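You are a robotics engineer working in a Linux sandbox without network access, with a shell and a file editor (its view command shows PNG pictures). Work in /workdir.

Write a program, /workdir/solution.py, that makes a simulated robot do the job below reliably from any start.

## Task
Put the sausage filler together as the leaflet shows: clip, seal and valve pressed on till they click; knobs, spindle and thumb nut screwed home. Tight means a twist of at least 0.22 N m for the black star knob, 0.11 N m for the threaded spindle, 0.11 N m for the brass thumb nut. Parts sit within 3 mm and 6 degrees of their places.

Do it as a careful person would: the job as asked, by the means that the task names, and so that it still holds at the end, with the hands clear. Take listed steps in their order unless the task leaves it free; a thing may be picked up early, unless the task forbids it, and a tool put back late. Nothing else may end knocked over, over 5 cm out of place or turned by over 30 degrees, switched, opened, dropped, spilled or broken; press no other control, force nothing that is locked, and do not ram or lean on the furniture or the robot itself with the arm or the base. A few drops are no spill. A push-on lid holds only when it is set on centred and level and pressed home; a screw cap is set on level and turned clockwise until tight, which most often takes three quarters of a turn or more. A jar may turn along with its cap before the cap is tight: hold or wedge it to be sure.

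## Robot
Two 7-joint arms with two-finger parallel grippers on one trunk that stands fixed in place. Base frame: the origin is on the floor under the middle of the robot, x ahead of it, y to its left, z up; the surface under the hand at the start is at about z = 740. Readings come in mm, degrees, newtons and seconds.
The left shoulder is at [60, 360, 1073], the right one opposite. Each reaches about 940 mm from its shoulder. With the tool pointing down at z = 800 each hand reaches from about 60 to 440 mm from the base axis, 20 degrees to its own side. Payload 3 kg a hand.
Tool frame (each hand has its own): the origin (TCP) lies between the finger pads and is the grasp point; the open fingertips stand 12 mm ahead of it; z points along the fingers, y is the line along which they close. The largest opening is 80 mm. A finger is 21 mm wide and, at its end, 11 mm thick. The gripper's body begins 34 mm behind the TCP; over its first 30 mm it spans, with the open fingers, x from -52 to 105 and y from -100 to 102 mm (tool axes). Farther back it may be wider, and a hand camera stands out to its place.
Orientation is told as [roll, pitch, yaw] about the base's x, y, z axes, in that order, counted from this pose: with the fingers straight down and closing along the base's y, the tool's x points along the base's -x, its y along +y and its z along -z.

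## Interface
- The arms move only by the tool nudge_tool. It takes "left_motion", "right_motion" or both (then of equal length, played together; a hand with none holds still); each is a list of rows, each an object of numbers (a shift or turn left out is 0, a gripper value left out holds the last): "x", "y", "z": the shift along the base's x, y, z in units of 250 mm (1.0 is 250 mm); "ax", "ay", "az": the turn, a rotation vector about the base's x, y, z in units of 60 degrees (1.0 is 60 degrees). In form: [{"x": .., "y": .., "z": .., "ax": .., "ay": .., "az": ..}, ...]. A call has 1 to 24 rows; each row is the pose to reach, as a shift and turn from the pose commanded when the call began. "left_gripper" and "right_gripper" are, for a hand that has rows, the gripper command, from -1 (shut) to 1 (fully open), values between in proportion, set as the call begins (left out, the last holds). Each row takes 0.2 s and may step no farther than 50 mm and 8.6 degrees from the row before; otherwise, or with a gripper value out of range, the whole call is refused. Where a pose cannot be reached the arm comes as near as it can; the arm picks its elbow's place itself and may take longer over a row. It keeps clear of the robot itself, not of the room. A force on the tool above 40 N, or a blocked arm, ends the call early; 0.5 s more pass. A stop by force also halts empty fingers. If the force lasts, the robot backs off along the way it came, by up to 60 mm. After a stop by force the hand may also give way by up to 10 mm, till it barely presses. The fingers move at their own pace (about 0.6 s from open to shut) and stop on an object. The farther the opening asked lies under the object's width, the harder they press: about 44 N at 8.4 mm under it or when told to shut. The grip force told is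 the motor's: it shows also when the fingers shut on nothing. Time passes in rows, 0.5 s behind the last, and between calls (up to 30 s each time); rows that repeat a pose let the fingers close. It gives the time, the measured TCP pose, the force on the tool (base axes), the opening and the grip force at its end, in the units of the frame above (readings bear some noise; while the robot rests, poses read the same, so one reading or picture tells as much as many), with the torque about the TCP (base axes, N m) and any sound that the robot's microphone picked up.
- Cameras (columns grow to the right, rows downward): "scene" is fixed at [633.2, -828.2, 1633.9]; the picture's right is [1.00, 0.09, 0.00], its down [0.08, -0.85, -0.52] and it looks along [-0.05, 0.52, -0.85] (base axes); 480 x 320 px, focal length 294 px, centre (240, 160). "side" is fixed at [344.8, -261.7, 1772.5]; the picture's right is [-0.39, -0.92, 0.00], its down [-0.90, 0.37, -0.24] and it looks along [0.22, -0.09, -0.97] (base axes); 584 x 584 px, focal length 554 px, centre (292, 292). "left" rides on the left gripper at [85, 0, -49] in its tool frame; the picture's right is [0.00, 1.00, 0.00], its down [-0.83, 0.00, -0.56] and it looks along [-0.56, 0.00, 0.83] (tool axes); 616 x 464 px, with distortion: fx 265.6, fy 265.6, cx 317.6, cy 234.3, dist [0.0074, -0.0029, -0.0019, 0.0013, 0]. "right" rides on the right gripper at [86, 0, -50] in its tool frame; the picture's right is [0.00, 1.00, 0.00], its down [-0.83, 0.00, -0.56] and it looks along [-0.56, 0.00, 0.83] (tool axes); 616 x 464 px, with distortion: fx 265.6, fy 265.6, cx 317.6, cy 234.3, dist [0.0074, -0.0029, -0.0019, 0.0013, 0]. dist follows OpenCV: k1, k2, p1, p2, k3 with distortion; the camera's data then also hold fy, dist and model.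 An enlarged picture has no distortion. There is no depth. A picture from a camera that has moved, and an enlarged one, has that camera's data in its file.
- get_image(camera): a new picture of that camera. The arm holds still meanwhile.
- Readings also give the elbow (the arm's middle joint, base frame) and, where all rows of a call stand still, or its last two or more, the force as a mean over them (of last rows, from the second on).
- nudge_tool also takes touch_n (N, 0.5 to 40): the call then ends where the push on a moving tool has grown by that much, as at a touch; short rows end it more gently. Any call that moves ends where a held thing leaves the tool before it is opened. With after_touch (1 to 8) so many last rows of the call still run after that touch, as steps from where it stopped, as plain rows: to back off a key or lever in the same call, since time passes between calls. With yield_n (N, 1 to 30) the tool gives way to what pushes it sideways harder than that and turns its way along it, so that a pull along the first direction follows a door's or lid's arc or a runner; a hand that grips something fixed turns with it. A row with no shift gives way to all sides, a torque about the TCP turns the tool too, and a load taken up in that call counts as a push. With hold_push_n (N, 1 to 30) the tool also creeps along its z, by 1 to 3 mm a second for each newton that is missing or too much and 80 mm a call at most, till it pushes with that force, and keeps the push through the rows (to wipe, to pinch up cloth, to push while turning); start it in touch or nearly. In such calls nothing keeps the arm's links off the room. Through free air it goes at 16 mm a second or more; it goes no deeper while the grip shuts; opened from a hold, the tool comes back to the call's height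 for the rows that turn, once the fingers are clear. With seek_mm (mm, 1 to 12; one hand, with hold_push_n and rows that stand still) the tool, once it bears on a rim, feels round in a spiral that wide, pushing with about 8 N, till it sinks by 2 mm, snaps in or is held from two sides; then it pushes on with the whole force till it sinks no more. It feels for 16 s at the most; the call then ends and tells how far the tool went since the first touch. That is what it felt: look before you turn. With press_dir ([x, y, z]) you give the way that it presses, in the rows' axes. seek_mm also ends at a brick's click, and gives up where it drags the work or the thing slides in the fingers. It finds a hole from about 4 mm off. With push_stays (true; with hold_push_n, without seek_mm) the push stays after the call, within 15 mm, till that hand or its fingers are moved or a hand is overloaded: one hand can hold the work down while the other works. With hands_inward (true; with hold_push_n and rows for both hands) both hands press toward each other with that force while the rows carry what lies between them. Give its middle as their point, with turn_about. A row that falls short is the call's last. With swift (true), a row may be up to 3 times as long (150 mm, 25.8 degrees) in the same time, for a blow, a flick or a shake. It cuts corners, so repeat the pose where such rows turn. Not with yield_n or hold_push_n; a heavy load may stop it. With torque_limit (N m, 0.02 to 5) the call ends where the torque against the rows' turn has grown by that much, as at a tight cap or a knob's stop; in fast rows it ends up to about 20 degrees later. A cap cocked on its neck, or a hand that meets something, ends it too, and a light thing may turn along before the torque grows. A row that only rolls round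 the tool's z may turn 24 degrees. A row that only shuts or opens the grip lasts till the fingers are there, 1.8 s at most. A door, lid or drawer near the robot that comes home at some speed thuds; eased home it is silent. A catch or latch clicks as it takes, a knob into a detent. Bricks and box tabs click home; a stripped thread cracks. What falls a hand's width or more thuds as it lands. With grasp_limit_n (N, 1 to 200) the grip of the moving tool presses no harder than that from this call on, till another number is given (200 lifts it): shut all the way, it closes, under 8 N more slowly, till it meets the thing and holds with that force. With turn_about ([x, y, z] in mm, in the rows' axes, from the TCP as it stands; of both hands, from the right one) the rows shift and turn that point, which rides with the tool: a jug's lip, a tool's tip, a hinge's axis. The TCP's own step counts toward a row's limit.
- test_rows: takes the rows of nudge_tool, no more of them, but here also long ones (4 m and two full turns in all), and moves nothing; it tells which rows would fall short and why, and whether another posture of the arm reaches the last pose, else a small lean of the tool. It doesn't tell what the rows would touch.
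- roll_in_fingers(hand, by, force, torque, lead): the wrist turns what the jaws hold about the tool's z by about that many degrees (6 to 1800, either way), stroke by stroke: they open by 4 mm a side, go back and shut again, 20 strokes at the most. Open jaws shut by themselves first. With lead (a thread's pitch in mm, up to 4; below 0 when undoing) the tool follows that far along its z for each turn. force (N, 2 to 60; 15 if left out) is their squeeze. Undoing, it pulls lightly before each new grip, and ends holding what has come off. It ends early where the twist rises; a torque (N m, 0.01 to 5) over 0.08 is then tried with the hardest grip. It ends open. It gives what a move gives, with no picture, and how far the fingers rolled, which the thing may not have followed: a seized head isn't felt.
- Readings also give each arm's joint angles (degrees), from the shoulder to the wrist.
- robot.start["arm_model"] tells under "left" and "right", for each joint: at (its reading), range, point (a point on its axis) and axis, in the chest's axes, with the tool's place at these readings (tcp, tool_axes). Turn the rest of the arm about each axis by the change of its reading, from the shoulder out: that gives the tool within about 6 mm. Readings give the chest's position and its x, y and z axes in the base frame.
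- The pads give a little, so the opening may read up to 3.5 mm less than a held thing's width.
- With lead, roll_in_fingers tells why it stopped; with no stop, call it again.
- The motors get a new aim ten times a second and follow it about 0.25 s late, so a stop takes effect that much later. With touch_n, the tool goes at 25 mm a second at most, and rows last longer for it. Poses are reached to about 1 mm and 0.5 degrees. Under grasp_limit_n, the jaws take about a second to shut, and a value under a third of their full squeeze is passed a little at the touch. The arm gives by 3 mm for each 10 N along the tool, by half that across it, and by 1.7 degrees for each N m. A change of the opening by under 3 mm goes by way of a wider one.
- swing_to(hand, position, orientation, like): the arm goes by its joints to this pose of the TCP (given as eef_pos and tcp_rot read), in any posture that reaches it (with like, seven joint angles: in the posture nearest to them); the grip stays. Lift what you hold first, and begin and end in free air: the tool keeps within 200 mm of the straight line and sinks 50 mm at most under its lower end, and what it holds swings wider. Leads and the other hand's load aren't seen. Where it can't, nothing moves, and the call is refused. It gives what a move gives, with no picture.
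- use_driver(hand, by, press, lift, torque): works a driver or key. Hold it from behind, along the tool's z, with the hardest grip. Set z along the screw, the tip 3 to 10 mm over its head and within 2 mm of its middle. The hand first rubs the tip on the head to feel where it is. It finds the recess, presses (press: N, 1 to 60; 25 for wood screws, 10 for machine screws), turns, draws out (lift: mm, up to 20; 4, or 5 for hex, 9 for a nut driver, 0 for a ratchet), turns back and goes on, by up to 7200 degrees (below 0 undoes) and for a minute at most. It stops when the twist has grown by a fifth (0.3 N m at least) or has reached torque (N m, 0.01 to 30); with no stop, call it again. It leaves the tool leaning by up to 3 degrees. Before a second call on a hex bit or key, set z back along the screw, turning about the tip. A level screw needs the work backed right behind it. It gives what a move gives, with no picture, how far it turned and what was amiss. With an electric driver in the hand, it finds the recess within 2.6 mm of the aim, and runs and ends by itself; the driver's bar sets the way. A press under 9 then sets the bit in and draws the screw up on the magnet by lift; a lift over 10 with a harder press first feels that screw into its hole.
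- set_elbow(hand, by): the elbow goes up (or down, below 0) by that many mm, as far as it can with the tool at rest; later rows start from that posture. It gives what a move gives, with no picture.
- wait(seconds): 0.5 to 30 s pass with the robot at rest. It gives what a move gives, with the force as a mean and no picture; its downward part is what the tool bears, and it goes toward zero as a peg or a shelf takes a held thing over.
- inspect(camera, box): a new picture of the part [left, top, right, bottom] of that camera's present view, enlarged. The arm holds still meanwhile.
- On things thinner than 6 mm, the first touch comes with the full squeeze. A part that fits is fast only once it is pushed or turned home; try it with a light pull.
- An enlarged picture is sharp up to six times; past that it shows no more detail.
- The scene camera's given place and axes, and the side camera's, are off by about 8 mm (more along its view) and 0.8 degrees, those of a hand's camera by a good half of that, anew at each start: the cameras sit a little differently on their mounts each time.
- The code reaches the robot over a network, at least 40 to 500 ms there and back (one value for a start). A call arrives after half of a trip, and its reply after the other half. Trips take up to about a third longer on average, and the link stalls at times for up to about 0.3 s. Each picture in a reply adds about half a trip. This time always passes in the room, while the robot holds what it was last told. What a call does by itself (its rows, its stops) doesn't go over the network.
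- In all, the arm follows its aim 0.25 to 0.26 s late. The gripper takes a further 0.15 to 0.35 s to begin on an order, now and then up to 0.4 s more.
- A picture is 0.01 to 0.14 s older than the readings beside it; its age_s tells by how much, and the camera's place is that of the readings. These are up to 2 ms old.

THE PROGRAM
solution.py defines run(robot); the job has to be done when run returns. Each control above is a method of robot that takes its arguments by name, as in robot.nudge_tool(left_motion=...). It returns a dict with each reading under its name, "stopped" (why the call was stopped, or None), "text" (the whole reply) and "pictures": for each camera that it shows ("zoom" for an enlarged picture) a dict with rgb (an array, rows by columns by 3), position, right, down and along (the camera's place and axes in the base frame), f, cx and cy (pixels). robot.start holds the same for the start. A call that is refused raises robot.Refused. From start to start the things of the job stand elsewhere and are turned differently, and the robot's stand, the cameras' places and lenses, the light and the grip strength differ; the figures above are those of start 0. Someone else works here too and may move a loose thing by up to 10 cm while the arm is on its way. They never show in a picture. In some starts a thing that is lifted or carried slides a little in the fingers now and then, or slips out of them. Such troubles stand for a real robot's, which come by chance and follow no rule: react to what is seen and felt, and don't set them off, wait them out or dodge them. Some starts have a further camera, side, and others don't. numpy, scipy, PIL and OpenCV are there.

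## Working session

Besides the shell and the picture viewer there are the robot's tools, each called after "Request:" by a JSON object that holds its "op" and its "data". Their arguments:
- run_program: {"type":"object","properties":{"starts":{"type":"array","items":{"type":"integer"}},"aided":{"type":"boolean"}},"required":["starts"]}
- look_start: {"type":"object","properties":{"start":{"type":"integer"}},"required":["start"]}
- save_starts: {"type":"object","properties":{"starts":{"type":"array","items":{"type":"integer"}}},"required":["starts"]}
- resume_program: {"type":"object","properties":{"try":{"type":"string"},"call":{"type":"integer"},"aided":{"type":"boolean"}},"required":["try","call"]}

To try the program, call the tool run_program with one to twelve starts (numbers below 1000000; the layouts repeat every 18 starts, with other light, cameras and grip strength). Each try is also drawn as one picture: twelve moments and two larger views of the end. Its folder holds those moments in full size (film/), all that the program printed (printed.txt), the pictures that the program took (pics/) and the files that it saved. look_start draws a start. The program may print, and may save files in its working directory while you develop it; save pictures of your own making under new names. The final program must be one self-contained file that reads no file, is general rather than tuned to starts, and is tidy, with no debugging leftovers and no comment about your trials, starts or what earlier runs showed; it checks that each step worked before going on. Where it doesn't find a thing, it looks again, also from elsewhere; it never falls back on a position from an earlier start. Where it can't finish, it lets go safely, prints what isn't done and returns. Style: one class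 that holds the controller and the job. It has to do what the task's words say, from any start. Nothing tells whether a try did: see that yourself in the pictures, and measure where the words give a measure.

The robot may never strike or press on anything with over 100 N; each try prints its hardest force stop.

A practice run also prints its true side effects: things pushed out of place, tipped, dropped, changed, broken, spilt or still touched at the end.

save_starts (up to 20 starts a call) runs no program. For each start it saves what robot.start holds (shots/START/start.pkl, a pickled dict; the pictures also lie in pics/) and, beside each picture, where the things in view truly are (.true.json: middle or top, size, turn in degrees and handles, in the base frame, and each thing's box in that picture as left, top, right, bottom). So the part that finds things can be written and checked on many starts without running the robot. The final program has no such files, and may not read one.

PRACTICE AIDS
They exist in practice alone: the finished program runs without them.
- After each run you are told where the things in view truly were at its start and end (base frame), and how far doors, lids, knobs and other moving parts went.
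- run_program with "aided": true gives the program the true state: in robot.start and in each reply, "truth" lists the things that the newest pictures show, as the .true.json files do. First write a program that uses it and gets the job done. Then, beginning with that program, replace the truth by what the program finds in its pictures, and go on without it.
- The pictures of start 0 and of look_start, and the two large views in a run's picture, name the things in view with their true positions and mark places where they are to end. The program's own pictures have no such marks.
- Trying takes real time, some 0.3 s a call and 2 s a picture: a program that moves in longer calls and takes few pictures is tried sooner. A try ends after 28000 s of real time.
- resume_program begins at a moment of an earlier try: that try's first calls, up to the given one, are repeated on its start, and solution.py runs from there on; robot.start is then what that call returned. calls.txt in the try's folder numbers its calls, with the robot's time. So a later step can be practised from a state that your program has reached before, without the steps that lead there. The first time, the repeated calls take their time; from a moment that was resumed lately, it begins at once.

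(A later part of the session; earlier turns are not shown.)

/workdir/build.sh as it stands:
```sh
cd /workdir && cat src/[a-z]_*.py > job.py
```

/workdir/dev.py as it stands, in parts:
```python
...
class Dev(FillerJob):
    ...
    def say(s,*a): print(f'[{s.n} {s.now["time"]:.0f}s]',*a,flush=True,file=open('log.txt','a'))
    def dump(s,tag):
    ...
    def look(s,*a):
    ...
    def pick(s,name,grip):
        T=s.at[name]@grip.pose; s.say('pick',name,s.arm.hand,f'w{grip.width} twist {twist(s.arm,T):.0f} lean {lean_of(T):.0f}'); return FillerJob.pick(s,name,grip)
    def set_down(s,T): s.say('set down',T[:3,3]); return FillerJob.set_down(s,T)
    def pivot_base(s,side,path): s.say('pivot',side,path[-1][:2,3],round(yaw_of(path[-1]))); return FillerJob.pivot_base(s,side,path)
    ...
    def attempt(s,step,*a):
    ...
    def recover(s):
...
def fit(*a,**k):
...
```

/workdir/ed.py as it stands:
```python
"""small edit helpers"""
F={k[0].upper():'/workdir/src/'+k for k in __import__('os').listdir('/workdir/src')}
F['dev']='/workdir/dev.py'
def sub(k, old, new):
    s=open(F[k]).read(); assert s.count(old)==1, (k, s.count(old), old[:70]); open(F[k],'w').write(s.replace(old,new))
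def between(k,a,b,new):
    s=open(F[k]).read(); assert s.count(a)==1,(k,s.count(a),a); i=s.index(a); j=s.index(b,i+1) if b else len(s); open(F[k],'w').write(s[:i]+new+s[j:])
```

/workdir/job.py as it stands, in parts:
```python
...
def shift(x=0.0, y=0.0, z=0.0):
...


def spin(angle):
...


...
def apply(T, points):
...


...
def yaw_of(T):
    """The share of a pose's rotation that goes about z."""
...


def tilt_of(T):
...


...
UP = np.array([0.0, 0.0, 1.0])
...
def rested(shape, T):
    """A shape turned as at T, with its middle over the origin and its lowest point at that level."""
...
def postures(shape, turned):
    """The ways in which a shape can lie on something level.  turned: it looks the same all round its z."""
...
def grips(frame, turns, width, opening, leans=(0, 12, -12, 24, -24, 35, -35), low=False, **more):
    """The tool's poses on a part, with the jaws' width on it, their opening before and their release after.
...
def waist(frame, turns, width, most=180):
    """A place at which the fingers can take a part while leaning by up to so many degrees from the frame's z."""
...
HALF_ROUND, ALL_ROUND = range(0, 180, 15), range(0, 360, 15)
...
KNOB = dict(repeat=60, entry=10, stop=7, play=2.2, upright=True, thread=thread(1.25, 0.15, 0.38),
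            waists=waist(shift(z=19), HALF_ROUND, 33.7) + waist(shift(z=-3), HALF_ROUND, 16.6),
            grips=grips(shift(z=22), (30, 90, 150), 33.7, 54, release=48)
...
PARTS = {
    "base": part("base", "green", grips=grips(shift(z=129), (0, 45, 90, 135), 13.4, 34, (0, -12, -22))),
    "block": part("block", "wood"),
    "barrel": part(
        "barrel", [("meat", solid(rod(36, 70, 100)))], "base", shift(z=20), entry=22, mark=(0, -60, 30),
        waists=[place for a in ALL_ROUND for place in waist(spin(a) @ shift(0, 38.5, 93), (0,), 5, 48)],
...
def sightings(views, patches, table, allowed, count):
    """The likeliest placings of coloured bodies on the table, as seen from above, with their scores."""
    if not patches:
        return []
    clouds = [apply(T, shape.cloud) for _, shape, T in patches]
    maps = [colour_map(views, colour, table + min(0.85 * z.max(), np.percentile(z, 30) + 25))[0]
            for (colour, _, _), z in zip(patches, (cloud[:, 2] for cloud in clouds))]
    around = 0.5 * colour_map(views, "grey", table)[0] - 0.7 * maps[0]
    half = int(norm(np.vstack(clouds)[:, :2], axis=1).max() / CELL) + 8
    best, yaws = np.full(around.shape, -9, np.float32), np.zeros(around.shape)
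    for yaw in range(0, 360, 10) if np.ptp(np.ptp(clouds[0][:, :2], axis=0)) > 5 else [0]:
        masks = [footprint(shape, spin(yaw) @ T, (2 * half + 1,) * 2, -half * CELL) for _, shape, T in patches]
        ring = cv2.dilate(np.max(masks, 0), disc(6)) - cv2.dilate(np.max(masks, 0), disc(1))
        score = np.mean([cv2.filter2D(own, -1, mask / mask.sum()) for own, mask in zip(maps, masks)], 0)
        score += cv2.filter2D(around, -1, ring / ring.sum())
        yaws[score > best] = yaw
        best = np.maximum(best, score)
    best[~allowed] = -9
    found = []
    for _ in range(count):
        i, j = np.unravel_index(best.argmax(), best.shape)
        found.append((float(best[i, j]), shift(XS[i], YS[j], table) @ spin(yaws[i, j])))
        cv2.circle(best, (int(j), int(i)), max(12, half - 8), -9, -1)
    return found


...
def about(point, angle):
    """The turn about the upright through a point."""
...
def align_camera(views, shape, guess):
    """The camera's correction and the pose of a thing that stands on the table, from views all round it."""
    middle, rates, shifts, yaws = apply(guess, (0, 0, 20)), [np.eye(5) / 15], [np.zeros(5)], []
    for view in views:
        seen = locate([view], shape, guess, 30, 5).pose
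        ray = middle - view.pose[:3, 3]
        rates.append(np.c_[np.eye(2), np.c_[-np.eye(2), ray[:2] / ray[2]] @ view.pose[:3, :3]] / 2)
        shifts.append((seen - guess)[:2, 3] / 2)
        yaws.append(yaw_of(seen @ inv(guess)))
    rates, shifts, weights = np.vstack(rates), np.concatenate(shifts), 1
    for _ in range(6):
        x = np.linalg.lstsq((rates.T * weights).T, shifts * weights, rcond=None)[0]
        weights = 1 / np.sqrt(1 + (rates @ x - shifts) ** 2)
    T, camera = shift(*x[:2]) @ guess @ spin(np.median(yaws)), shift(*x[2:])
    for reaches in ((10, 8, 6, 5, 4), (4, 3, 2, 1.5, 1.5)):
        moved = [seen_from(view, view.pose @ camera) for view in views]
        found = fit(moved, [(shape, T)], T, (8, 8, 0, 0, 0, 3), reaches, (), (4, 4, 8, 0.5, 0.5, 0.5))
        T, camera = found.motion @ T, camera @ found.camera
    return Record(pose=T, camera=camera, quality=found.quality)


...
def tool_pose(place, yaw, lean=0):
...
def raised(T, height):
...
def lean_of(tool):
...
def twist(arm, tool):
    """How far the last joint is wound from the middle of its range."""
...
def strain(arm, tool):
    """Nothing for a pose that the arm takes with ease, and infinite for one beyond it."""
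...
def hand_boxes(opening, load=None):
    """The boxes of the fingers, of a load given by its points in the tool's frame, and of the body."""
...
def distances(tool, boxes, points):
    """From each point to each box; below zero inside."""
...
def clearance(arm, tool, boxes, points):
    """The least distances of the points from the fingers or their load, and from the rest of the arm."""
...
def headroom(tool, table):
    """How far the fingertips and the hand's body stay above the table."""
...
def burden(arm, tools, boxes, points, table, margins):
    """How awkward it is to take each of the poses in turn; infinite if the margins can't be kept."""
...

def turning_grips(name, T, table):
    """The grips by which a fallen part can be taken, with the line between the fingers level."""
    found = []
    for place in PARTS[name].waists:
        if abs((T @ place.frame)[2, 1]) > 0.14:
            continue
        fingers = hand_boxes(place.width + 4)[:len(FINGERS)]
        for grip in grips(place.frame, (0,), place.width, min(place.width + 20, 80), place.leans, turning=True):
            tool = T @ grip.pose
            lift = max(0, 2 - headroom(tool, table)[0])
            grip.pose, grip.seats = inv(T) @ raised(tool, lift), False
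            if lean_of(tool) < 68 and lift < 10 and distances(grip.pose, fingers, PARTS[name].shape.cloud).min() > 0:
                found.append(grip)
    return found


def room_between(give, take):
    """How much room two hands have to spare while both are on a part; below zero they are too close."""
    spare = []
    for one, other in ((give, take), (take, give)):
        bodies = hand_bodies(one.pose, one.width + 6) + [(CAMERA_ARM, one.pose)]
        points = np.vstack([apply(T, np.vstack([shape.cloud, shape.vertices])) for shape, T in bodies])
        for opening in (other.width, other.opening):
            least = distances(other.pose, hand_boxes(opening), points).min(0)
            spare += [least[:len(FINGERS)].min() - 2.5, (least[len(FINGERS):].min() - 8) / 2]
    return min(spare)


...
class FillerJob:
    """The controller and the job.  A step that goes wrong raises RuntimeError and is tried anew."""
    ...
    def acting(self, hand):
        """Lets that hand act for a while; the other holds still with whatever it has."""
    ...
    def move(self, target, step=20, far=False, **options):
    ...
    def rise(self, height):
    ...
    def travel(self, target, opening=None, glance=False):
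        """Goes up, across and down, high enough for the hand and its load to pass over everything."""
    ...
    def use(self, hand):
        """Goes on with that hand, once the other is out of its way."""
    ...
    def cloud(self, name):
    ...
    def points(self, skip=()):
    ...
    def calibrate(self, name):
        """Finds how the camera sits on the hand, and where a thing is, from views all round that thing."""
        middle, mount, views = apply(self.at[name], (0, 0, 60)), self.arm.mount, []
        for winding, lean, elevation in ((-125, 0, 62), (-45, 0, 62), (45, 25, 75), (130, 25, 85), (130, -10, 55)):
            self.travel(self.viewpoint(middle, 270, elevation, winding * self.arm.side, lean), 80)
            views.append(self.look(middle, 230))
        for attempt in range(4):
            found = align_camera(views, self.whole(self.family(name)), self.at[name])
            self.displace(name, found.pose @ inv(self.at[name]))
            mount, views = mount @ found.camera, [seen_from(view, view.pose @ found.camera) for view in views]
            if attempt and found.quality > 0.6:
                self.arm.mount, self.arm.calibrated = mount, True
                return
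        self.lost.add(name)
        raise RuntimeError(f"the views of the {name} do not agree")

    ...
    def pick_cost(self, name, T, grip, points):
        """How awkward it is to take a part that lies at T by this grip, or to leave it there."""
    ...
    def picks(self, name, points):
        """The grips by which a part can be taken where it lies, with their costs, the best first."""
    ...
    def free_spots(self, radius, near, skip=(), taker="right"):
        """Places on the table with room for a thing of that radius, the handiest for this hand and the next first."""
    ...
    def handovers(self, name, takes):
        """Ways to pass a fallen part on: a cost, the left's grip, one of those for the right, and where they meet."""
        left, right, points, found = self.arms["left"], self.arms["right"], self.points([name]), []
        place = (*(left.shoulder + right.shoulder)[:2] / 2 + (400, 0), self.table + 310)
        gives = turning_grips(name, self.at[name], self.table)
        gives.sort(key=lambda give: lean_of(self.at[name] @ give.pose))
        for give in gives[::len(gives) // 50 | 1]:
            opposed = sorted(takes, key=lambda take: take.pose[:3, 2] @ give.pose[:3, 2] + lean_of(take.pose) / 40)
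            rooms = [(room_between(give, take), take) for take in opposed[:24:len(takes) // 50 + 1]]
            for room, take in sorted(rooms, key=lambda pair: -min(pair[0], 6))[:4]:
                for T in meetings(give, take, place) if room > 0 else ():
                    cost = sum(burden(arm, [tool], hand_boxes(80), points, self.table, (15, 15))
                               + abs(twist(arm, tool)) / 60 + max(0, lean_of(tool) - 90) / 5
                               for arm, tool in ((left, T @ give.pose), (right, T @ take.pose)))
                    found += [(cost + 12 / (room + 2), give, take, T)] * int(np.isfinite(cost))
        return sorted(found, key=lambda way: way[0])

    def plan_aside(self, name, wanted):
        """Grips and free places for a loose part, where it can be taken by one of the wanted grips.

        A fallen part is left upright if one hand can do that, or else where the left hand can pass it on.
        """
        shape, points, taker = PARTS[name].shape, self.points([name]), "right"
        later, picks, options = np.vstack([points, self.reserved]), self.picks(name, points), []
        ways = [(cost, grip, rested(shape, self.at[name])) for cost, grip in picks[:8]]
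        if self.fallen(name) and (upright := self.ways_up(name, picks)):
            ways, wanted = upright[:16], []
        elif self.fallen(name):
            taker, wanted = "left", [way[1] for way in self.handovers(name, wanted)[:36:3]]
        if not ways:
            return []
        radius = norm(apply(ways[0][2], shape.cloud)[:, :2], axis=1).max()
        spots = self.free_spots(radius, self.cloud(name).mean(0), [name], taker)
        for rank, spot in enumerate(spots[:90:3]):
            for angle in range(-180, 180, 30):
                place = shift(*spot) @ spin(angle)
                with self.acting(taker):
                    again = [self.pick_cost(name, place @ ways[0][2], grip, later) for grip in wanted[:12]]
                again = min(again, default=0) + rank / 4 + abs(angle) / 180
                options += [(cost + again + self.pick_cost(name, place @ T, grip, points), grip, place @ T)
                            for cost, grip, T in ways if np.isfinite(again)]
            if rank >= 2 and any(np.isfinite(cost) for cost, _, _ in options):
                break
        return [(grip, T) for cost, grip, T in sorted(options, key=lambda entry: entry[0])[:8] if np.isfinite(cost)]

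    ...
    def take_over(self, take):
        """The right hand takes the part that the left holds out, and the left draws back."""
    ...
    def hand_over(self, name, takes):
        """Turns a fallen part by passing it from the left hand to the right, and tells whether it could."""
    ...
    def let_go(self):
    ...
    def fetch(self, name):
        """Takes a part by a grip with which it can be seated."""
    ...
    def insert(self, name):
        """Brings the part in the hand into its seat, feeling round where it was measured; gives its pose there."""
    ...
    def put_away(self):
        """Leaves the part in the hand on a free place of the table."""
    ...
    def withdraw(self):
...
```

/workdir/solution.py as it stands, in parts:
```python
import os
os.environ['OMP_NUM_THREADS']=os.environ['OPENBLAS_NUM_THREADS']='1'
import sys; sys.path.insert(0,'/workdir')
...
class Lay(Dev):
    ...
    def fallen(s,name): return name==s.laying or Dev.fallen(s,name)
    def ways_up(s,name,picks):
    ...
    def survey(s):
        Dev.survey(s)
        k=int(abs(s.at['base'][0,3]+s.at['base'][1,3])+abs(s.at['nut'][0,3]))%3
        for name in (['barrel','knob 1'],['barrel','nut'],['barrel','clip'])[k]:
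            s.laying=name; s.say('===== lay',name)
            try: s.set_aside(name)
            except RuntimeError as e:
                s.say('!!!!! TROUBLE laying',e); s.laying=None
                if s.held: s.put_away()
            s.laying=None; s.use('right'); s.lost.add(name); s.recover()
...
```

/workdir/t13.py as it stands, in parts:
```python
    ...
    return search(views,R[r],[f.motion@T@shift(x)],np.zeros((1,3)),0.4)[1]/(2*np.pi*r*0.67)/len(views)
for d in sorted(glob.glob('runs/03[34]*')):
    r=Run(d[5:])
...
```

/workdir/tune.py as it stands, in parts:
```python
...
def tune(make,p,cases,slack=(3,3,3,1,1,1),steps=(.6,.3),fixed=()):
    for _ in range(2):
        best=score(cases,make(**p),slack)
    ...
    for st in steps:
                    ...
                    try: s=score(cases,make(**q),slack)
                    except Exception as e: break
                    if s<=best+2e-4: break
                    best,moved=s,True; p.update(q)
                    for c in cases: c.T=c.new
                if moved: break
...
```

```bash
cd /workdir && cat > p3.py <<'EOF'
from ed import *
sub('C','waist(shift(z=-3), HALF_ROUND, 16.6)','waist(shift(z=-4.5), HALF_ROUND, 16.6)')
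between('F','def turning_grips(','def room_between(','''def turning_grips(name, T, table):
    """The grips by which a fallen part can be taken with the line between the fingers level, the steepest first."""
    found = []
    for place in (place for place in PARTS[name].waists if abs((T @ place.frame)[2, 1]) < 0.14):
        for grip in grips(place.frame, (0,), place.width, min(place.width + 20, 80), place.leans, turning=True):
            tool = T @ grip.pose
            lift = max(0, 2 - headroom(tool, table)[0])
            grip.pose, grip.seats = inv(T) @ raised(tool, lift), False
            found += [grip] * int(lean_of(tool) < 68 and lift < 10 and headroom(raised(tool, lift), table)[1] > 8)
    return sorted(found, key=lambda grip: lean_of(T @ grip.pose))


''')
sub('H','''        gives.sort(key=lambda give: lean_of(self.at[name] @ give.pose))
''','')
sub('H','''        if self.fallen(name) and (upright := self.ways_up(name, picks)):
            ways, wanted = upright[:16], []
        elif self.fallen(name):
            taker, wanted = "left", [way[1] for way in self.handovers(name, wanted)[:36:3]]
''','''        if self.fallen(name):
            leaning = [(0, grip) for grip in turning_grips(name, self.at[name], self.table)[::-1]]
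            if upright := self.ways_up(name, picks):
                ways, wanted = upright[:16], []
            elif upright := self.ways_up(name, leaning):
                wanted = [way[1] for way in upright]
            else:
                taker, wanted = "left", [way[1] for way in self.handovers(name, wanted)[:36:3]]
''')
sub('H','''        A fallen part is left upright if one hand can do that, or else where the left hand can pass it on.''','''        A fallen part is left upright if the hand can do that, or else where it can be stood up or passed on.''')
sub('H','''        found = []
        for give in gives''','''        for give in gives''') if 0 else None
EOF
python p3.py && sh build.sh && time python t14.py barrel "knob 1" && cat > sol_flip.py <<'EOF'
import os
os.environ['OMP_NUM_THREADS']=os.environ['OPENBLAS_NUM_THREADS']='1'
import sys; sys.path.insert(0,'/workdir')
from dev import *
class Lay(Dev):
    """practice: puts parts down in a wrong posture on purpose, to rehearse turning them back"""
    def lay(s,name,tilt):
        spec=PARTS[name]
        rest=min(postures(spec.shape, spec.repeat <= 90 or name == "piston"),key=lambda T:abs(tilt_of(T)-tilt))
        s.say('===== lay',name,round(tilt_of(rest)))
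        spot=s.free_spots(70,np.array([520,-80,740.]),[name],'left')[0]
        if tilt<100:
            # one hand: usual grip leaning one way, put down leaning the other
            pts=s.points([name])
            opts=[(c+tilt_of(inv(T)@rest)*0+abs(tilt_of(T)-tilt)/3,g,T) for c,g in s.picks(name,pts) for lean in range(-48,49,6)
                  for T in [rested(spec.shape,tool_pose((0,0,0),0,lean)@inv(g.pose))] if tilt_of(T)>45]
            for c,g,T in sorted(opts,key=lambda o:o[0]):
                for yaw in range(0,360,30):
                    U=raised(shift(*spot)@spin(yaw)@T,3)
                    if np.isfinite(burden(s.arm,[U@g.pose],hand_boxes(g.opening),pts,740,(3,4))) and twist(s.arm,U@g.pose)**2<100**2:
                        s.pick(name,g); s.travel(raised(U@s.held.grip,20)); s.move(U@s.held.grip,step=4,touch_n=6); s.let_go(); s.rise(60); return
            s.say('cannot lay'); return
        takes=turning_grips(name,shift(*spot)@rest,740.)
        takes=[g for g in takes if lean_of(rest@g.pose)<13]
        real=job.turning_grips
        job.turning_grips=lambda *a:[g for g in spec.grips if g.seats or name=='bridge']
        try: ok=s.hand_over(name,takes)
        finally: job.turning_grips=real
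        if not ok: s.say('cannot lay'); return
        s.held.rest=rest; s.put_away()
    def run(s):
        s.arm=s.arms['left']; s.use('right'); s.attempt(s.survey)
        k=int(abs(s.at['base'][0,3]+s.at['base'][1,3])+abs(s.at['nut'][0,3]))%2
        for name,tilt in ([('bridge',180),('knob 1',180),('valve',90),('piston',127)],[('nut',180),('spindle',86),('bridge',180),('clip',180)])[k]:
            try:
                s.lay(name,tilt)
            except RuntimeError as e: s.say('!!!!! TROUBLE laying',e)
            try:
                s.lost.add(name); s.recover()
                s.dump(name); s.say('===== right',name)
                s.attempt(s.back,name)
            except RuntimeError as e: s.say('!!!!! GIVING UP',e)
        s.withdraw()
    def seatings(s,name): return [(lean_of(g.pose),g,0) for g in PARTS[name].grips if g.seats and not (PARTS[name].upright and lean_of(g.pose)>4)]
    def back(s,name):
        if s.held: s.put_away()
        s.use('right')
        if s.fallen(name):
            s.seat_of=lambda n:shift(550,-200,900)
            s.fetch(name); s.put_away()
def run(robot):
    j=Lay(robot)
    try: j.run()
    except Exception: traceback.print_exc(file=sys.stdout); j.dump('fail')
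    j.say('real',time.time()-j.t0,'cpu',time.process_time())
EOF
cp sol_flip.py solution.py
python - <<'EOF'
from ed import *
sub('dev','''    def set_down(s,T)''','''    def take_over(s,take):
        s.say('take over',s.held.name,s.tool[:3,3],f'lean {lean_of(s.tool):.0f}',s.now['left_joint angles']); FillerJob.take_over(s,take); s.say('taken',s.tool[:3,3],s.width)
    def set_down(s,T)''')
EOF
```

```text
barrel [ 0.9 -0.4 -0. ] p0 u0 w0 h0 | p0 u0 w0 h0 | p0 u0 w0 h0 1s
barrel [-0.9 -0.4 -0. ] p0 u0 w0 h0 | p0 u0 w0 h0 | p0 u0 w0 h0 1s
barrel [ 1.   0.1 -0. ] p0 u0 w0 h0 | p0 u0 w0 h0 | p0 u0 w0 h0 0s
barrel [-1.   0.1 -0. ] p0 u0 w0 h0 | p0 u0 w0 h0 | p0 u0 w0 h0 0s
barrel [ 0.8  0.6 -0. ] p0 u0 w0 h0 | p0 u0 w0 h0 | p0 u0 w0 h0 0s
barrel [-0.8  0.6 -0. ] p0 u0 w0 h0 | p0 u0 w0 h0 | p0 u0 w0 h0 0s
barrel [ 0.4  0.9 -0. ] p0 u0 w0 h0 | p0 u0 w0 h0 | p0 u0 w0 h0 0s
barrel [-0.4  0.9 -0. ] p0 u0 w0 h0 | p0 u0 w0 h0 | p0 u0 w0 h0 0s
barrel [ 0.4 -0.9  0.3] p0 u0 w0 h0 | p0 u0 w0 h0 | p0 u0 w0 h0 0s
barrel [-0.4 -0.9  0.3] p0 u0 w0 h0 | p0 u0 w0 h0 | p0 u0 w0 h0 0s
barrel [ 0. -0.  1.] p0 u0 w0 h0 | p0 u0 w0 h0 | p0 u0 w0 h0 0s
knob 1 [ 0. -0.  1.] p489 u0 w820 h255 (0 L90/63 R90/24 r5) | p489 u0 w820 h286 (0 L90/65 R90/24 r9) | p483 u0 w833 h267 (0 L90/65 R90/24 r9) 4s
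knob 1 [ 0.9 -0.  -0.5] p31 u78 w0 h0 | p28 u48 w0 h0 | p28 u78 w0 h0 0s
knob 1 [ 1. -0. -0.] p47 u4 w0 h0 | p41 u2 w0 h0 | p45 u4 w0 h0 0s
real	0m31.200s
user	0m31.206s
sys	0m0.160s
```

```bash
cd /workdir && cat > t15.py <<'EOF'
from vw import *
f=glob.glob(f'runs/034_start39/state_*_barrel.pkl')[-1]
s=Dev(None,f); name='barrel'; spec=PARTS[name]
rest=postures(spec.shape,False)[2]
spot=s.free_spots(80,np.array([500,-100,740.]),[name],'left')[0]; print(spot)
for yaw in range(0,360,45):
    s.at[name]=T=shift(*spot)@spin(yaw)@rest; pts=s.points([name])
    gs=turning_grips(name,T,740.)
    print(yaw,len(gs),len(s.picks(name,pts)),[(round(lean_of(T@g.pose)),round(strain(s.arm,T@g.pose),1),np.round(clearance(s.arm,T@g.pose,hand_boxes(g.opening),pts)),round(distances(g.pose,HAND,spec.shape.cloud).min())) for g in gs[:4]])
EOF
python t15.py
```

```text
Traceback (most recent call last):
  File "/workdir/t15.py", line 5, in <module>
    spot=s.free_spots(80,np.array([500,-100,740.]),[name],'left')[0]; print(spot)
         ~~~~~~~~~~~~~~~~~~~~~~~~~~~~~~~~~~~~~~~~~~~~~~~~~~~~~~~~^^^
IndexError: list index out of range
```

```bash
cd /workdir && sed -i 's/s.free_spots(80,np.array(\[500,-100,740.\]),\[name\],.left.)\[0\]/s.free_spots(70,np.array([500,-100,740.]),[name])[0]/' t15.py && python t15.py
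```

```text
[ 575. -650.  740.]
0 9 0 [(42, np.float64(0.7), array([60., 60.]), -6), (42, 0, array([60., 12.]), -6), (48, np.float64(0.3), array([60., 11.]), -3), (48, inf, array([60., 60.]), -3)]
45 9 1 [(42, 0, array([60., 37.]), -6), (42, 0, array([60., 14.]), -6), (48, 0, array([45., -5.]), -3), (48, 0, array([60., 29.]), -3)]
90 9 1 [(42, 0, array([60., 37.]), -6), (42, 0, array([60., 52.]), -6), (48, 0, array([60., 44.]), -3), (48, 0, array([60., 22.]), -3)]
135 9 3 [(42, 0, array([60., 60.]), -6), (42, 0, array([60., 36.]), -6), (48, 0, array([60., 60.]), -3), (48, 0, array([60., 34.]), -3)]
180 9 0 [(42, inf, array([60., 60.]), -6), (42, inf, array([60., 60.]), -6), (48, inf, array([60., 60.]), -3), (48, inf, array([60., 59.]), -3)]
225 9 3 [(42, np.float64(1.4), array([60., 60.]), -6), (42, np.float64(1.4), array([60., 60.]), -6), (48, np.float64(1.3), array([60., 60.]), -3), (48, np.float64(1.2), array([60., 60.]), -3)]
270 9 2 [(42, 0, array([60., 60.]), -6), (42, 0, array([60., 60.]), -6), (48, np.float64(0.5), array([60., 60.]), -3), (48, 0, array([60., 60.]), -3)]
315 9 0 [(42, np.float64(2.4), array([60., 60.]), -6), (42, inf, array([60., 60.]), -6), (48, inf, array([60., 60.]), -3), (48, inf, array([60., 60.]), -3)]
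```

Request:
{"op": "run_program", "data": {"starts": [39,22,20], "aided": true}}

```text
start 39: the program crashed; ended at 272 s after 142 calls; force stops 0; side effects: none; picture: runs/035_start39/film.png
truly, at the start (base frame, mm): green filler base middle [671.0, 47.0, 819.0], turned -104.0 degrees; filled steel barrel middle [516.0, -242.0, 790.0], turned 128.0 degrees; white nozzle middle [397.0, -234.0, 754.0], turned 90.0 degrees; white piston middle [422.0, 152.0, 760.0], turned -160.0 degrees; green bridge bar middle [449.0, -462.0, 747.0], turned 174.0 degrees; crank middle [673.0, -483.0, 762.0], turned 168.0 degrees; red nozzle clip middle [499.0, -353.0, 764.0], turned 170.0 degrees; orange seal ring middle [467.0, 37.0, 744.0], turned 48.0 degrees; blue air valve middle [592.0, -394.0, 781.0], turned -103.0 degrees; black star knob middle [477.0, -121.0, 753.0], turned 94.0 degrees; black star knob middle [628.0, -315.0, 753.0], turned -177.0 degrees; threaded spindle middle [643.0, -405.0, 803.0], turned -103.0 degrees; brass thumb nut middle [664.0, -238.0, 751.0], turned -7.0 degrees; spindle block middle [621.0, -400.0, 757.0], turned -103.0 degrees; black crown knob middle [548.0, 315.0, 753.0], turned -90.0 degrees; three-armed crown middle [453.0, 285.0, 749.0], turned -90.0 degrees
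truly, at the end (base frame, mm): green filler base middle [671.0, 47.0, 819.0], turned -104.0 degrees; filled steel barrel middle [516.0, -242.0, 790.0], turned 128.0 degrees; white nozzle middle [397.0, -234.0, 754.0], turned 90.0 degrees; white piston middle [422.0, 152.0, 760.0], turned -160.0 degrees; green bridge bar middle [449.0, -462.0, 747.0], turned 174.0 degrees; crank middle [673.0, -483.0, 762.0], turned 168.0 degrees; red nozzle clip middle [499.0, -353.0, 764.0], turned 170.0 degrees; orange seal ring middle [467.0, 37.0, 744.0], turned 48.0 degrees; blue air valve middle [548.0, 176.0, 746.0], turned 90.0 degrees; black star knob middle [477.0, -121.0, 753.0], turned 94.0 degrees; black star knob middle [628.0, -315.0, 753.0], turned -177.0 degrees; threaded spindle middle [643.0, -405.0, 803.0], turned -103.0 degrees; brass thumb nut middle [664.0, -238.0, 751.0], turned -7.0 degrees; black crown knob middle [548.0, 315.0, 753.0], turned -90.0 degrees; three-armed crown middle [453.0, 285.0, 749.0], turned -90.0 degrees; steel skewer middle [428.0, 405.0, 823.0], turned -90.0 degrees
_away()
    ~~~~~~~^^^^^^
  File "/workdir/job.py", line 1868, in fetch
    if not self.ways_up(name, self.picks(name, points)) and self.hand_over(name, wanted):
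                                                            ~~~~~~~~~~~~~~^^^^^^^^^^^^^^
  File "/workdir/job.py", line 1771, in hand_over
    self.pick(name, give)
    ~~~~~~~~~^^^^^^^^^^^^
  File "/workdir/dev.py", line 85, in pick
    T=s.at[name]@grip.pose; s.say('pick',name,s.arm.hand,f'w{grip.width} twist {twist(s.arm,T):.0f} lean {lean_of(T):.0f}'); return FillerJob.pick(s,name,grip)
                                                                                                                                    ~~~~~~~~~~~~~~^^^^^^^^^^^^^
  File "/workdir/job.py", line 1724, in pick
    raise RuntimeError(f"the {name} needs another grip")
RuntimeError: the valve needs another grip

During handling of the above exception, another exception occurred:

Traceback (most recent call last):
  File "solution.py", line 53, in run
    try: j.run()
         ~~~~~^^
  File "solution.py", line 41, in run
    s.attempt(s.back,name)
    ~~~~~~~~~^^^^^^^^^^^^^
  File "/workdir/dev.py", line 98, in attempt
    return FillerJob.attempt(s,logged,*a)
           ~~~~~~~~~~~~~~~~~^^^^^^^^^^^^^
  File "/workdir/job.py", line 2108, in attempt
    return step(*arguments)
  File "/workdir/dev.py", line 97, in logged
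    s.say('!!!!! TROUBLE',e); s.dump('trouble'); raise
                              ~~~~~~^^^^^^^^^^^
  File "/workdir/dev.py", line 20, in dump
    pickle.dump(d,open(f'state_{s.n}_{tag.replace(" ","")}.pkl','wb'))
    ~~~~~~~~~~~^^^^^^^^^^^^^^^^^^^^^^^^^^^^^^^^^^^^^^^^^^^^^^^^^^^^^^^
AttributeError: Can't get local object 'Lay.back.<locals>.<lambda>'

During handling of the above exception, another exception occurred:

Traceback (most recent call last):
  File "solution.py", line 54, in run
    except Exception: traceback.print_exc(file=sys.stdout); j.dump('fail')
                                                            ~~~~~~^^^^^^^^
  File "/workdir/dev.py", line 20, in dump
    pickle.dump(d,open(f'state_{s.n}_{tag.replace(" ","")}.pkl','wb'))
    ~~~~~~~~~~~^^^^^^^^^^^^^^^^^^^^^^^^^^^^^^^^^^^^^^^^^^^^^^^^^^^^^^^
AttributeError: Can't get local object 'Lay.back.<locals>.<lambda>'

start 22: the program ran to its end; ended at 90 s after 39 calls; force stops 0; side effects: none; picture: runs/035_start22/film.png
truly, at the start (base frame, mm): green filler base middle [655.0, -136.0, 819.0], turned -92.0 degrees; filled steel barrel middle [626.0, 86.0, 790.0], turned -161.0 degrees; white nozzle middle [480.0, -177.0, 754.0], turned 98.0 degrees; white piston middle [357.0, 84.0, 760.0], turned -1.0 degrees; green bridge bar middle [378.0, -417.0, 747.0], turned -114.0 degrees; crank middle [598.0, -563.0, 762.0], turned -27.0 degrees; red nozzle clip middle [719.0, -334.0, 764.0], turned 108.0 degrees; orange seal ring middle [460.0, 133.0, 744.0], turned 25.0 degrees; blue air valve middle [522.0, -314.0, 781.0], turned -108.0 degrees; black star knob middle [426.0, -73.0, 753.0], turned -1.0 degrees; black star knob middle [518.0, -53.0, 753.0], turned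 -99.0 degrees; threaded spindle middle [571.0, -331.0, 803.0], turned -108.0 degrees; brass thumb nut middle [405.0, -256.0, 751.0], turned -111.0 degrees; black crown knob middle [498.0, 315.0, 753.0], turned -90.0 degrees; three-armed crown middle [403.0, 285.0, 749.0], turned -90.0 degrees; spindle block middle [551.0, -324.0, 757.0], turned -108.0 degrees
truly, at the end (base frame, mm): green filler base middle [655.0, -136.0, 819.0], turned -92.0 degrees; filled steel barrel middle [626.0, 86.0, 790.0], turned -161.0 degrees; white nozzle middle [480.0, -177.0, 754.0], turned 98.0 degrees; white piston middle [357.0, 84.0, 760.0], turned -1.0 degrees; green bridge bar middle [378.0, -417.0, 747.0], turned -114.0 degrees; crank middle [598.0, -563.0, 762.0], turned -27.0 degrees; red nozzle clip middle [719.0, -334.0, 764.0], turned 108.0 degrees; orange seal ring middle [460.0, 133.0, 744.0], turned 25.0 degrees; blue air valve middle [522.0, -314.0, 781.0], turned -108.0 degrees; black star knob middle [426.0, -73.0, 753.0], turned -1.0 degrees; black star knob middle [518.0, -53.0, 753.0], turned -99.0 degrees; threaded spindle middle [571.0, -331.0, 803.0], turned -108.0 degrees; brass thumb nut middle [405.0, -256.0, 751.0], turned -111.0 degrees; spindle block middle [551.0, -324.0, 757.0], turned -108.0 degrees; three-armed crown middle [403.0, 285.0, 749.0], turned -90.0 degrees; sausage filler leaflet middle [846.0, -70.0, 873.0], turned -90.0 degrees
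Traceback (most recent call last):
  File "solution.py", line 53, in run
    try: j.run()
         ~~~~~^^
  File "solution.py", line 36, in run
    s.lay(name,tilt)
    ~~~~~^^^^^^^^^^^
  File "solution.py", line 11, in lay
    spot=s.free_spots(70,np.array([520,-80,740.]),[name],'left')[0]
         ~~~~~~~~~~~~~~~~~~~~~~~~~~~~~~~~~~~~~~~~~~~~~~~~~~~~~~~^^^
IndexError: list index out of range

start 20: the program ran to its end; ended at 98 s after 41 calls; force stops 0; side effects: none; picture: runs/035_start20/film.png
truly, at the start (base frame, mm): green filler base middle [768.0, -214.0, 819.0], turned 6.0 degrees; filled steel barrel middle [547.0, 134.0, 790.0], turned 124.0 degrees; white nozzle middle [509.0, -75.0, 754.0], turned 60.0 degrees; white piston middle [788.0, 48.0, 760.0], turned 144.0 degrees; green bridge bar middle [615.0, -445.0, 747.0], turned -104.0 degrees; crank middle [512.0, -293.0, 762.0], turned -104.0 degrees; red nozzle clip middle [600.0, -208.0, 764.0], turned -31.0 degrees; orange seal ring middle [618.0, -38.0, 744.0], turned -31.0 degrees; blue air valve middle [816.0, -390.0, 781.0], turned -100.0 degrees; black star knob middle [641.0, -592.0, 753.0], turned 145.0 degrees; black star knob middle [709.0, -394.0, 753.0], turned 158.0 degrees; threaded spindle middle [867.0, -399.0, 803.0], turned -100.0 degrees; brass thumb nut middle [810.0, -496.0, 751.0], turned -141.0 degrees; three-armed crown middle [553.0, 285.0, 749.0], turned -90.0 degrees
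truly, at the end (base frame, mm): green filler base middle [768.0, -214.0, 819.0], turned 6.0 degrees; filled steel barrel middle [547.0, 134.0, 790.0], turned 124.0 degrees; white nozzle middle [509.0, -75.0, 754.0], turned 60.0 degrees; white piston middle [788.0, 48.0, 760.0], turned 144.0 degrees; green bridge bar middle [615.0, -445.0, 747.0], turned -104.0 degrees; crank middle [512.0, -293.0, 762.0], turned -104.0 degrees; red nozzle clip middle [600.0, -208.0, 764.0], turned -31.0 degrees; orange seal ring middle [618.0, -38.0, 744.0], turned -31.0 degrees; blue air valve middle [816.0, -390.0, 781.0], turned -100.0 degrees; black star knob middle [641.0, -592.0, 753.0], turned 145.0 degrees; black star knob middle [709.0, -394.0, 753.0], turned 158.0 degrees; threaded spindle middle [867.0, -399.0, 803.0], turned -100.0 degrees; brass thumb nut middle [810.0, -496.0, 751.0], turned -141.0 degrees; spindle block middle [846.0, -395.0, 757.0], turned -100.0 degrees
Traceback (most recent call last):
  File "solution.py", line 53, in run
    try: j.run()
         ~~~~~^^
  File "solution.py", line 36, in run
    s.lay(name,tilt)
    ~~~~~^^^^^^^^^^^
  File "solution.py", line 11, in lay
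    spot=s.free_spots(70,np.array([520,-80,740.]),[name],'left')[0]
         ~~~~~~~~~~~~~~~~~~~~~~~~~~~~~~~~~~~~~~~~~~~~~~~~~~~~~~~^^^
IndexError: list index out of range
```

```bash
cd /workdir && grep -v "filler base" runs/035_start39/log.txt | cut -c1-190 | sed -E 's/ +/ /g' | tail -n +18 | head -50
```

```text
[39 83s] knob 2 [ 476.8 -121.4 740. ] err [-0.2 -0.4 0. ] yaw 0.3 tilt 0.0/0
[39 83s] ===== lay bridge 180
[39 83s] cannot lay
[40 90s] SEARCH bridge
[58 117s] #1 examine bridge [ 448.7 -461.7 740. ] q0.28 err [-0.3 0.3 -0. ] yaw 0.3 tilt 0.0/0 [ 449. -462.3 745.8] True
[58 117s] ===== right bridge
[58 117s] ===== lay knob 1 180
[58 117s] cannot lay
[59 124s] SEARCH knob 1
[69 141s] knob? [ 629. -314.9] True [0.71, 0.98]
[81 161s] #2 examine knob 1 [ 627.9 -315.3 740. ] q0.98 err [-0.1 -0.3 0. ] yaw -0.7 tilt 0.0/0 [ 629. -314.6 756.2] True
[81 161s] ===== right knob 1
[81 161s] ===== lay valve 90
[81 161s] pick valve right w10.5 twist -20 lean 26
[86 171s] #3 measure valve [ 592.3 -392.7 766. ] q1.00 err [0.3 1.3 0. ] yaw 0.0 tilt 0.0/0 
[93 181s] #4 load1 valve [ 592.5 -391.5 808.4] q1.00 err [-0.6 0.4 0.4] yaw 0.0 tilt 0.6/0 slid [-0.5 0.4 -0. ] [-0.3 -0.3 0.4]
[101 200s] SEARCH valve
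[120 232s] #5 examine valve [562.9 176.6 745.8] q0.27 err [-0.1 0.6 -0.1] yaw 0.0 tilt 89.7/90 [548.1 175.1 756.6] True
[120 232s] ===== right valve
[125 244s] pick valve left w11 twist -115 lean 0
[138 267s] calibrated [ 85.3 -8.8 -51.5] table 740.0 0.84 err [ 1.5 0.3 -2.1] yaw 0.0 tilt 89.7/90
[142 272s] #6 measure valve [560.6 178.2 743.8] q0.76 err [-2.4 2.2 -2.1] yaw 0.0 tilt 89.7/90 
[142 272s] !!!!! TROUBLE the valve needs another grip
```

```bash
cd /workdir && cat > t16.py <<'EOF'
from vw import *
rng=np.random.default_rng(int(sys.argv[1]))
for name,tilt in [('bridge',180),('knob 1',180),('spindle',86),('valve',90),('nut',180)][int(sys.argv[1])::2]:
  spec=PARTS[name]; res=[]
  rest=min(postures(spec.shape, spec.repeat <= 90 or name == "piston"),key=lambda T:abs(tilt_of(T)-tilt))
  for d in sorted(glob.glob('runs/03[34]*')):
    fs=glob.glob(f'{d}/state_*_{name.replace(" ","")}.pkl')
    if not fs: continue
    s=Dev(None,sorted(fs,key=lambda f:int(f.split('_')[-2]))[0]); s.say=lambda *a:None
    p=s.at[name][:3,3].copy(); p[2]=740
    if s.holder.pop(name,None): p=s.free_spots(20,p,[name])[0]
    wanted=[g for _,g,_ in sorted(s.seatings(name),key=lambda e:e[0])]
    s.at[name]=shift(*p)@spin(yaw_of(s.at[name]) if name=='bridge' else rng.uniform(0,360))@rest; pts=s.points([name])
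    pr=s.handovers(name,wanted)
    with s.acting('left'): ok=any(np.isfinite(s.pick_cost(name,s.at[name],w[1],pts)) for w in pr[:400])
    res.append('D' if ok else 'A' if s.plan_aside(name,wanted) else '-')
  print(name,''.join(res),flush=True)
EOF
export OMP_NUM_THREADS=1; (python t16.py 0 & python t16.py 1; wait)
```

```text
knob 1 AAADAADDAADD
bridge AAAAAAADAAAA-
valve AAAAAAAAAAAAD
spindle AAAAAAAAAAA
nut AAAADAADAD
```

```bash
cd /workdir && cat > p4.py <<'EOF'
from ed import *
sub('E','''    middle, rates, shifts, yaws = apply(guess, (0, 0, 20)), [np.eye(5) / 15], [np.zeros(5)], []''',
'''    middle, rates, shifts, yaws = apply(guess, shape.cloud.mean(0)), [np.eye(5) / 15], [np.zeros(5)], []''')
sub('E','''    T, camera = shift(*x[:2]) @ guess @ spin(np.median(yaws)), shift(*x[2:])''','''    T, camera = shift(*x[:2]) @ about(guess[:3, 3], np.median(yaws)) @ guess, shift(*x[2:])''')
sub('E','''found = fit(moved, [(shape, T)], T, (8, 8, 0, 0, 0, 3), reaches''','''found = fit(moved, [(shape, T)], shift(*T[:3, 3]), (8, 8, 0, 0, 0, 3), reaches''')
sub('G','''        middle, mount, views = apply(self.at[name], (0, 0, 60)), self.arm.mount, []
''','''        points, mount, views = self.cloud(name), self.arm.mount, []
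        middle, size = (points.min(0) + points.max(0)) / 2, min(230, norm(np.ptp(points, axis=0)) + 100)
''')
sub('G','views.append(self.look(middle, 230))','views.append(self.look(middle, size))')
EOF
python p4.py; sh build.sh; cat > sol_flip.py <<'EOF'
import os
os.environ['OMP_NUM_THREADS']=os.environ['OPENBLAS_NUM_THREADS']='1'
import sys; sys.path.insert(0,'/workdir')
from dev import *
class Lay(Dev):
    """practice: puts parts down in a wrong posture on purpose, to rehearse turning them back"""
    def lay(s,name,tilt):
        spec=PARTS[name]
        rest=min(postures(spec.shape, spec.repeat <= 90 or name == "piston"),key=lambda T:abs(tilt_of(T)-tilt))
        s.say('===== lay',name,round(tilt_of(rest)))
        radius=norm(np.ptp(spec.shape.cloud,axis=0))/2
        pts=s.points([name])
        if tilt<100:
            spot=s.free_spots(radius+15,np.array([520,-400,740.]),[name])[0]
            opts=[(c+abs(tilt_of(T)-tilt)/3,g,T) for c,g in s.picks(name,pts) for lean in range(-42,43,6)
                  for T in [rested(spec.shape,tool_pose((0,0,0),0,lean)@inv(g.pose))] if tilt_of(T)>45]
            for c,g,T in sorted(opts,key=lambda o:o[0]):
                for yaw in range(0,360,30):
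                    U=raised(shift(*spot)@spin(yaw)@T,3)
                    if np.isfinite(burden(s.arm,[U@g.pose],hand_boxes(g.opening),pts,740,(3,4))) and twist(s.arm,U@g.pose)**2<100**2:
                        s.pick(name,g); s.travel(raised(U@s.held.grip,20)); s.move(U@s.held.grip,step=4,touch_n=6); s.let_go(); s.rise(60); return
            s.say('cannot lay'); return
        takes=[g for g in turning_grips(name,shift(z=740)@rest,740.) if lean_of(rest@g.pose)<13]
        real=job.turning_grips
        for again in (0,1):
            job.turning_grips=lambda *a:[g for g in spec.grips if g.seats or name=='bridge']
            try: ok=s.hand_over(name,takes)
            finally: job.turning_grips=real
            if ok: s.held.rest=rest; s.put_away(); return
            if again: break
            g=s.picks(name,pts)[0][1]
            for spot in s.free_spots(radius,np.array([480,-50,740.]),[name],'left')[:20]:
                Ts=[shift(*spot)@spin(a)@s.at[name]@shift(0,0,0) for a in (0,45,-45,90)]
                Ts=[shift(*spot)@spin(yaw_of(T)) for T in Ts]
                Ts=[T for T in Ts if np.isfinite(s.pick_cost(name,T,g,pts))]
                if Ts and norm((spot-s.arms['left'].shoulder)[:2])<690: s.pick(name,g); s.set_down(Ts[0]); break
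        s.say('cannot lay')
    def mount(s,name):
        if not hasattr(s,'todo'):
            k=int(abs(s.at['base'][0,3]+s.at['base'][1,3])+abs(s.at['nut'][0,3]))%2
            s.todo=dict([[('bridge',180),('knob 1',180),('valve',90),('piston',127)],[('nut',180),('spindle',86),('bridge',180),('crank',156)]][k])
        if name in s.todo:
            s.lost.add(name) if 0 else None
            try: s.lay(name,s.todo.pop(name))
            except RuntimeError as e: s.say('!!!!! TROUBLE laying',e)
            s.lost.add(name); s.recover()
        return Dev.mount(s,name)
def run(robot):
    j=Lay(robot)
    try: j.run()
    except Exception: traceback.print_exc(file=sys.stdout); j.dump('fail')
    j.say('real',time.time()-j.t0,'cpu',time.process_time())
EOF
cp sol_flip.py solution.py
python - <<'EOF'
from ed import *
sub('dev','''            except RuntimeError as e:
                s.say('!!!!! TROUBLE',e); s.dump('trouble'); raise''','''            except Exception as e:
                s.say('!!!!! TROUBLE',e); s.dump('trouble')
                if not isinstance(e,RuntimeError): s.say(traceback.format_exc())
                raise''')
EOF
```

```text
(no output)
```

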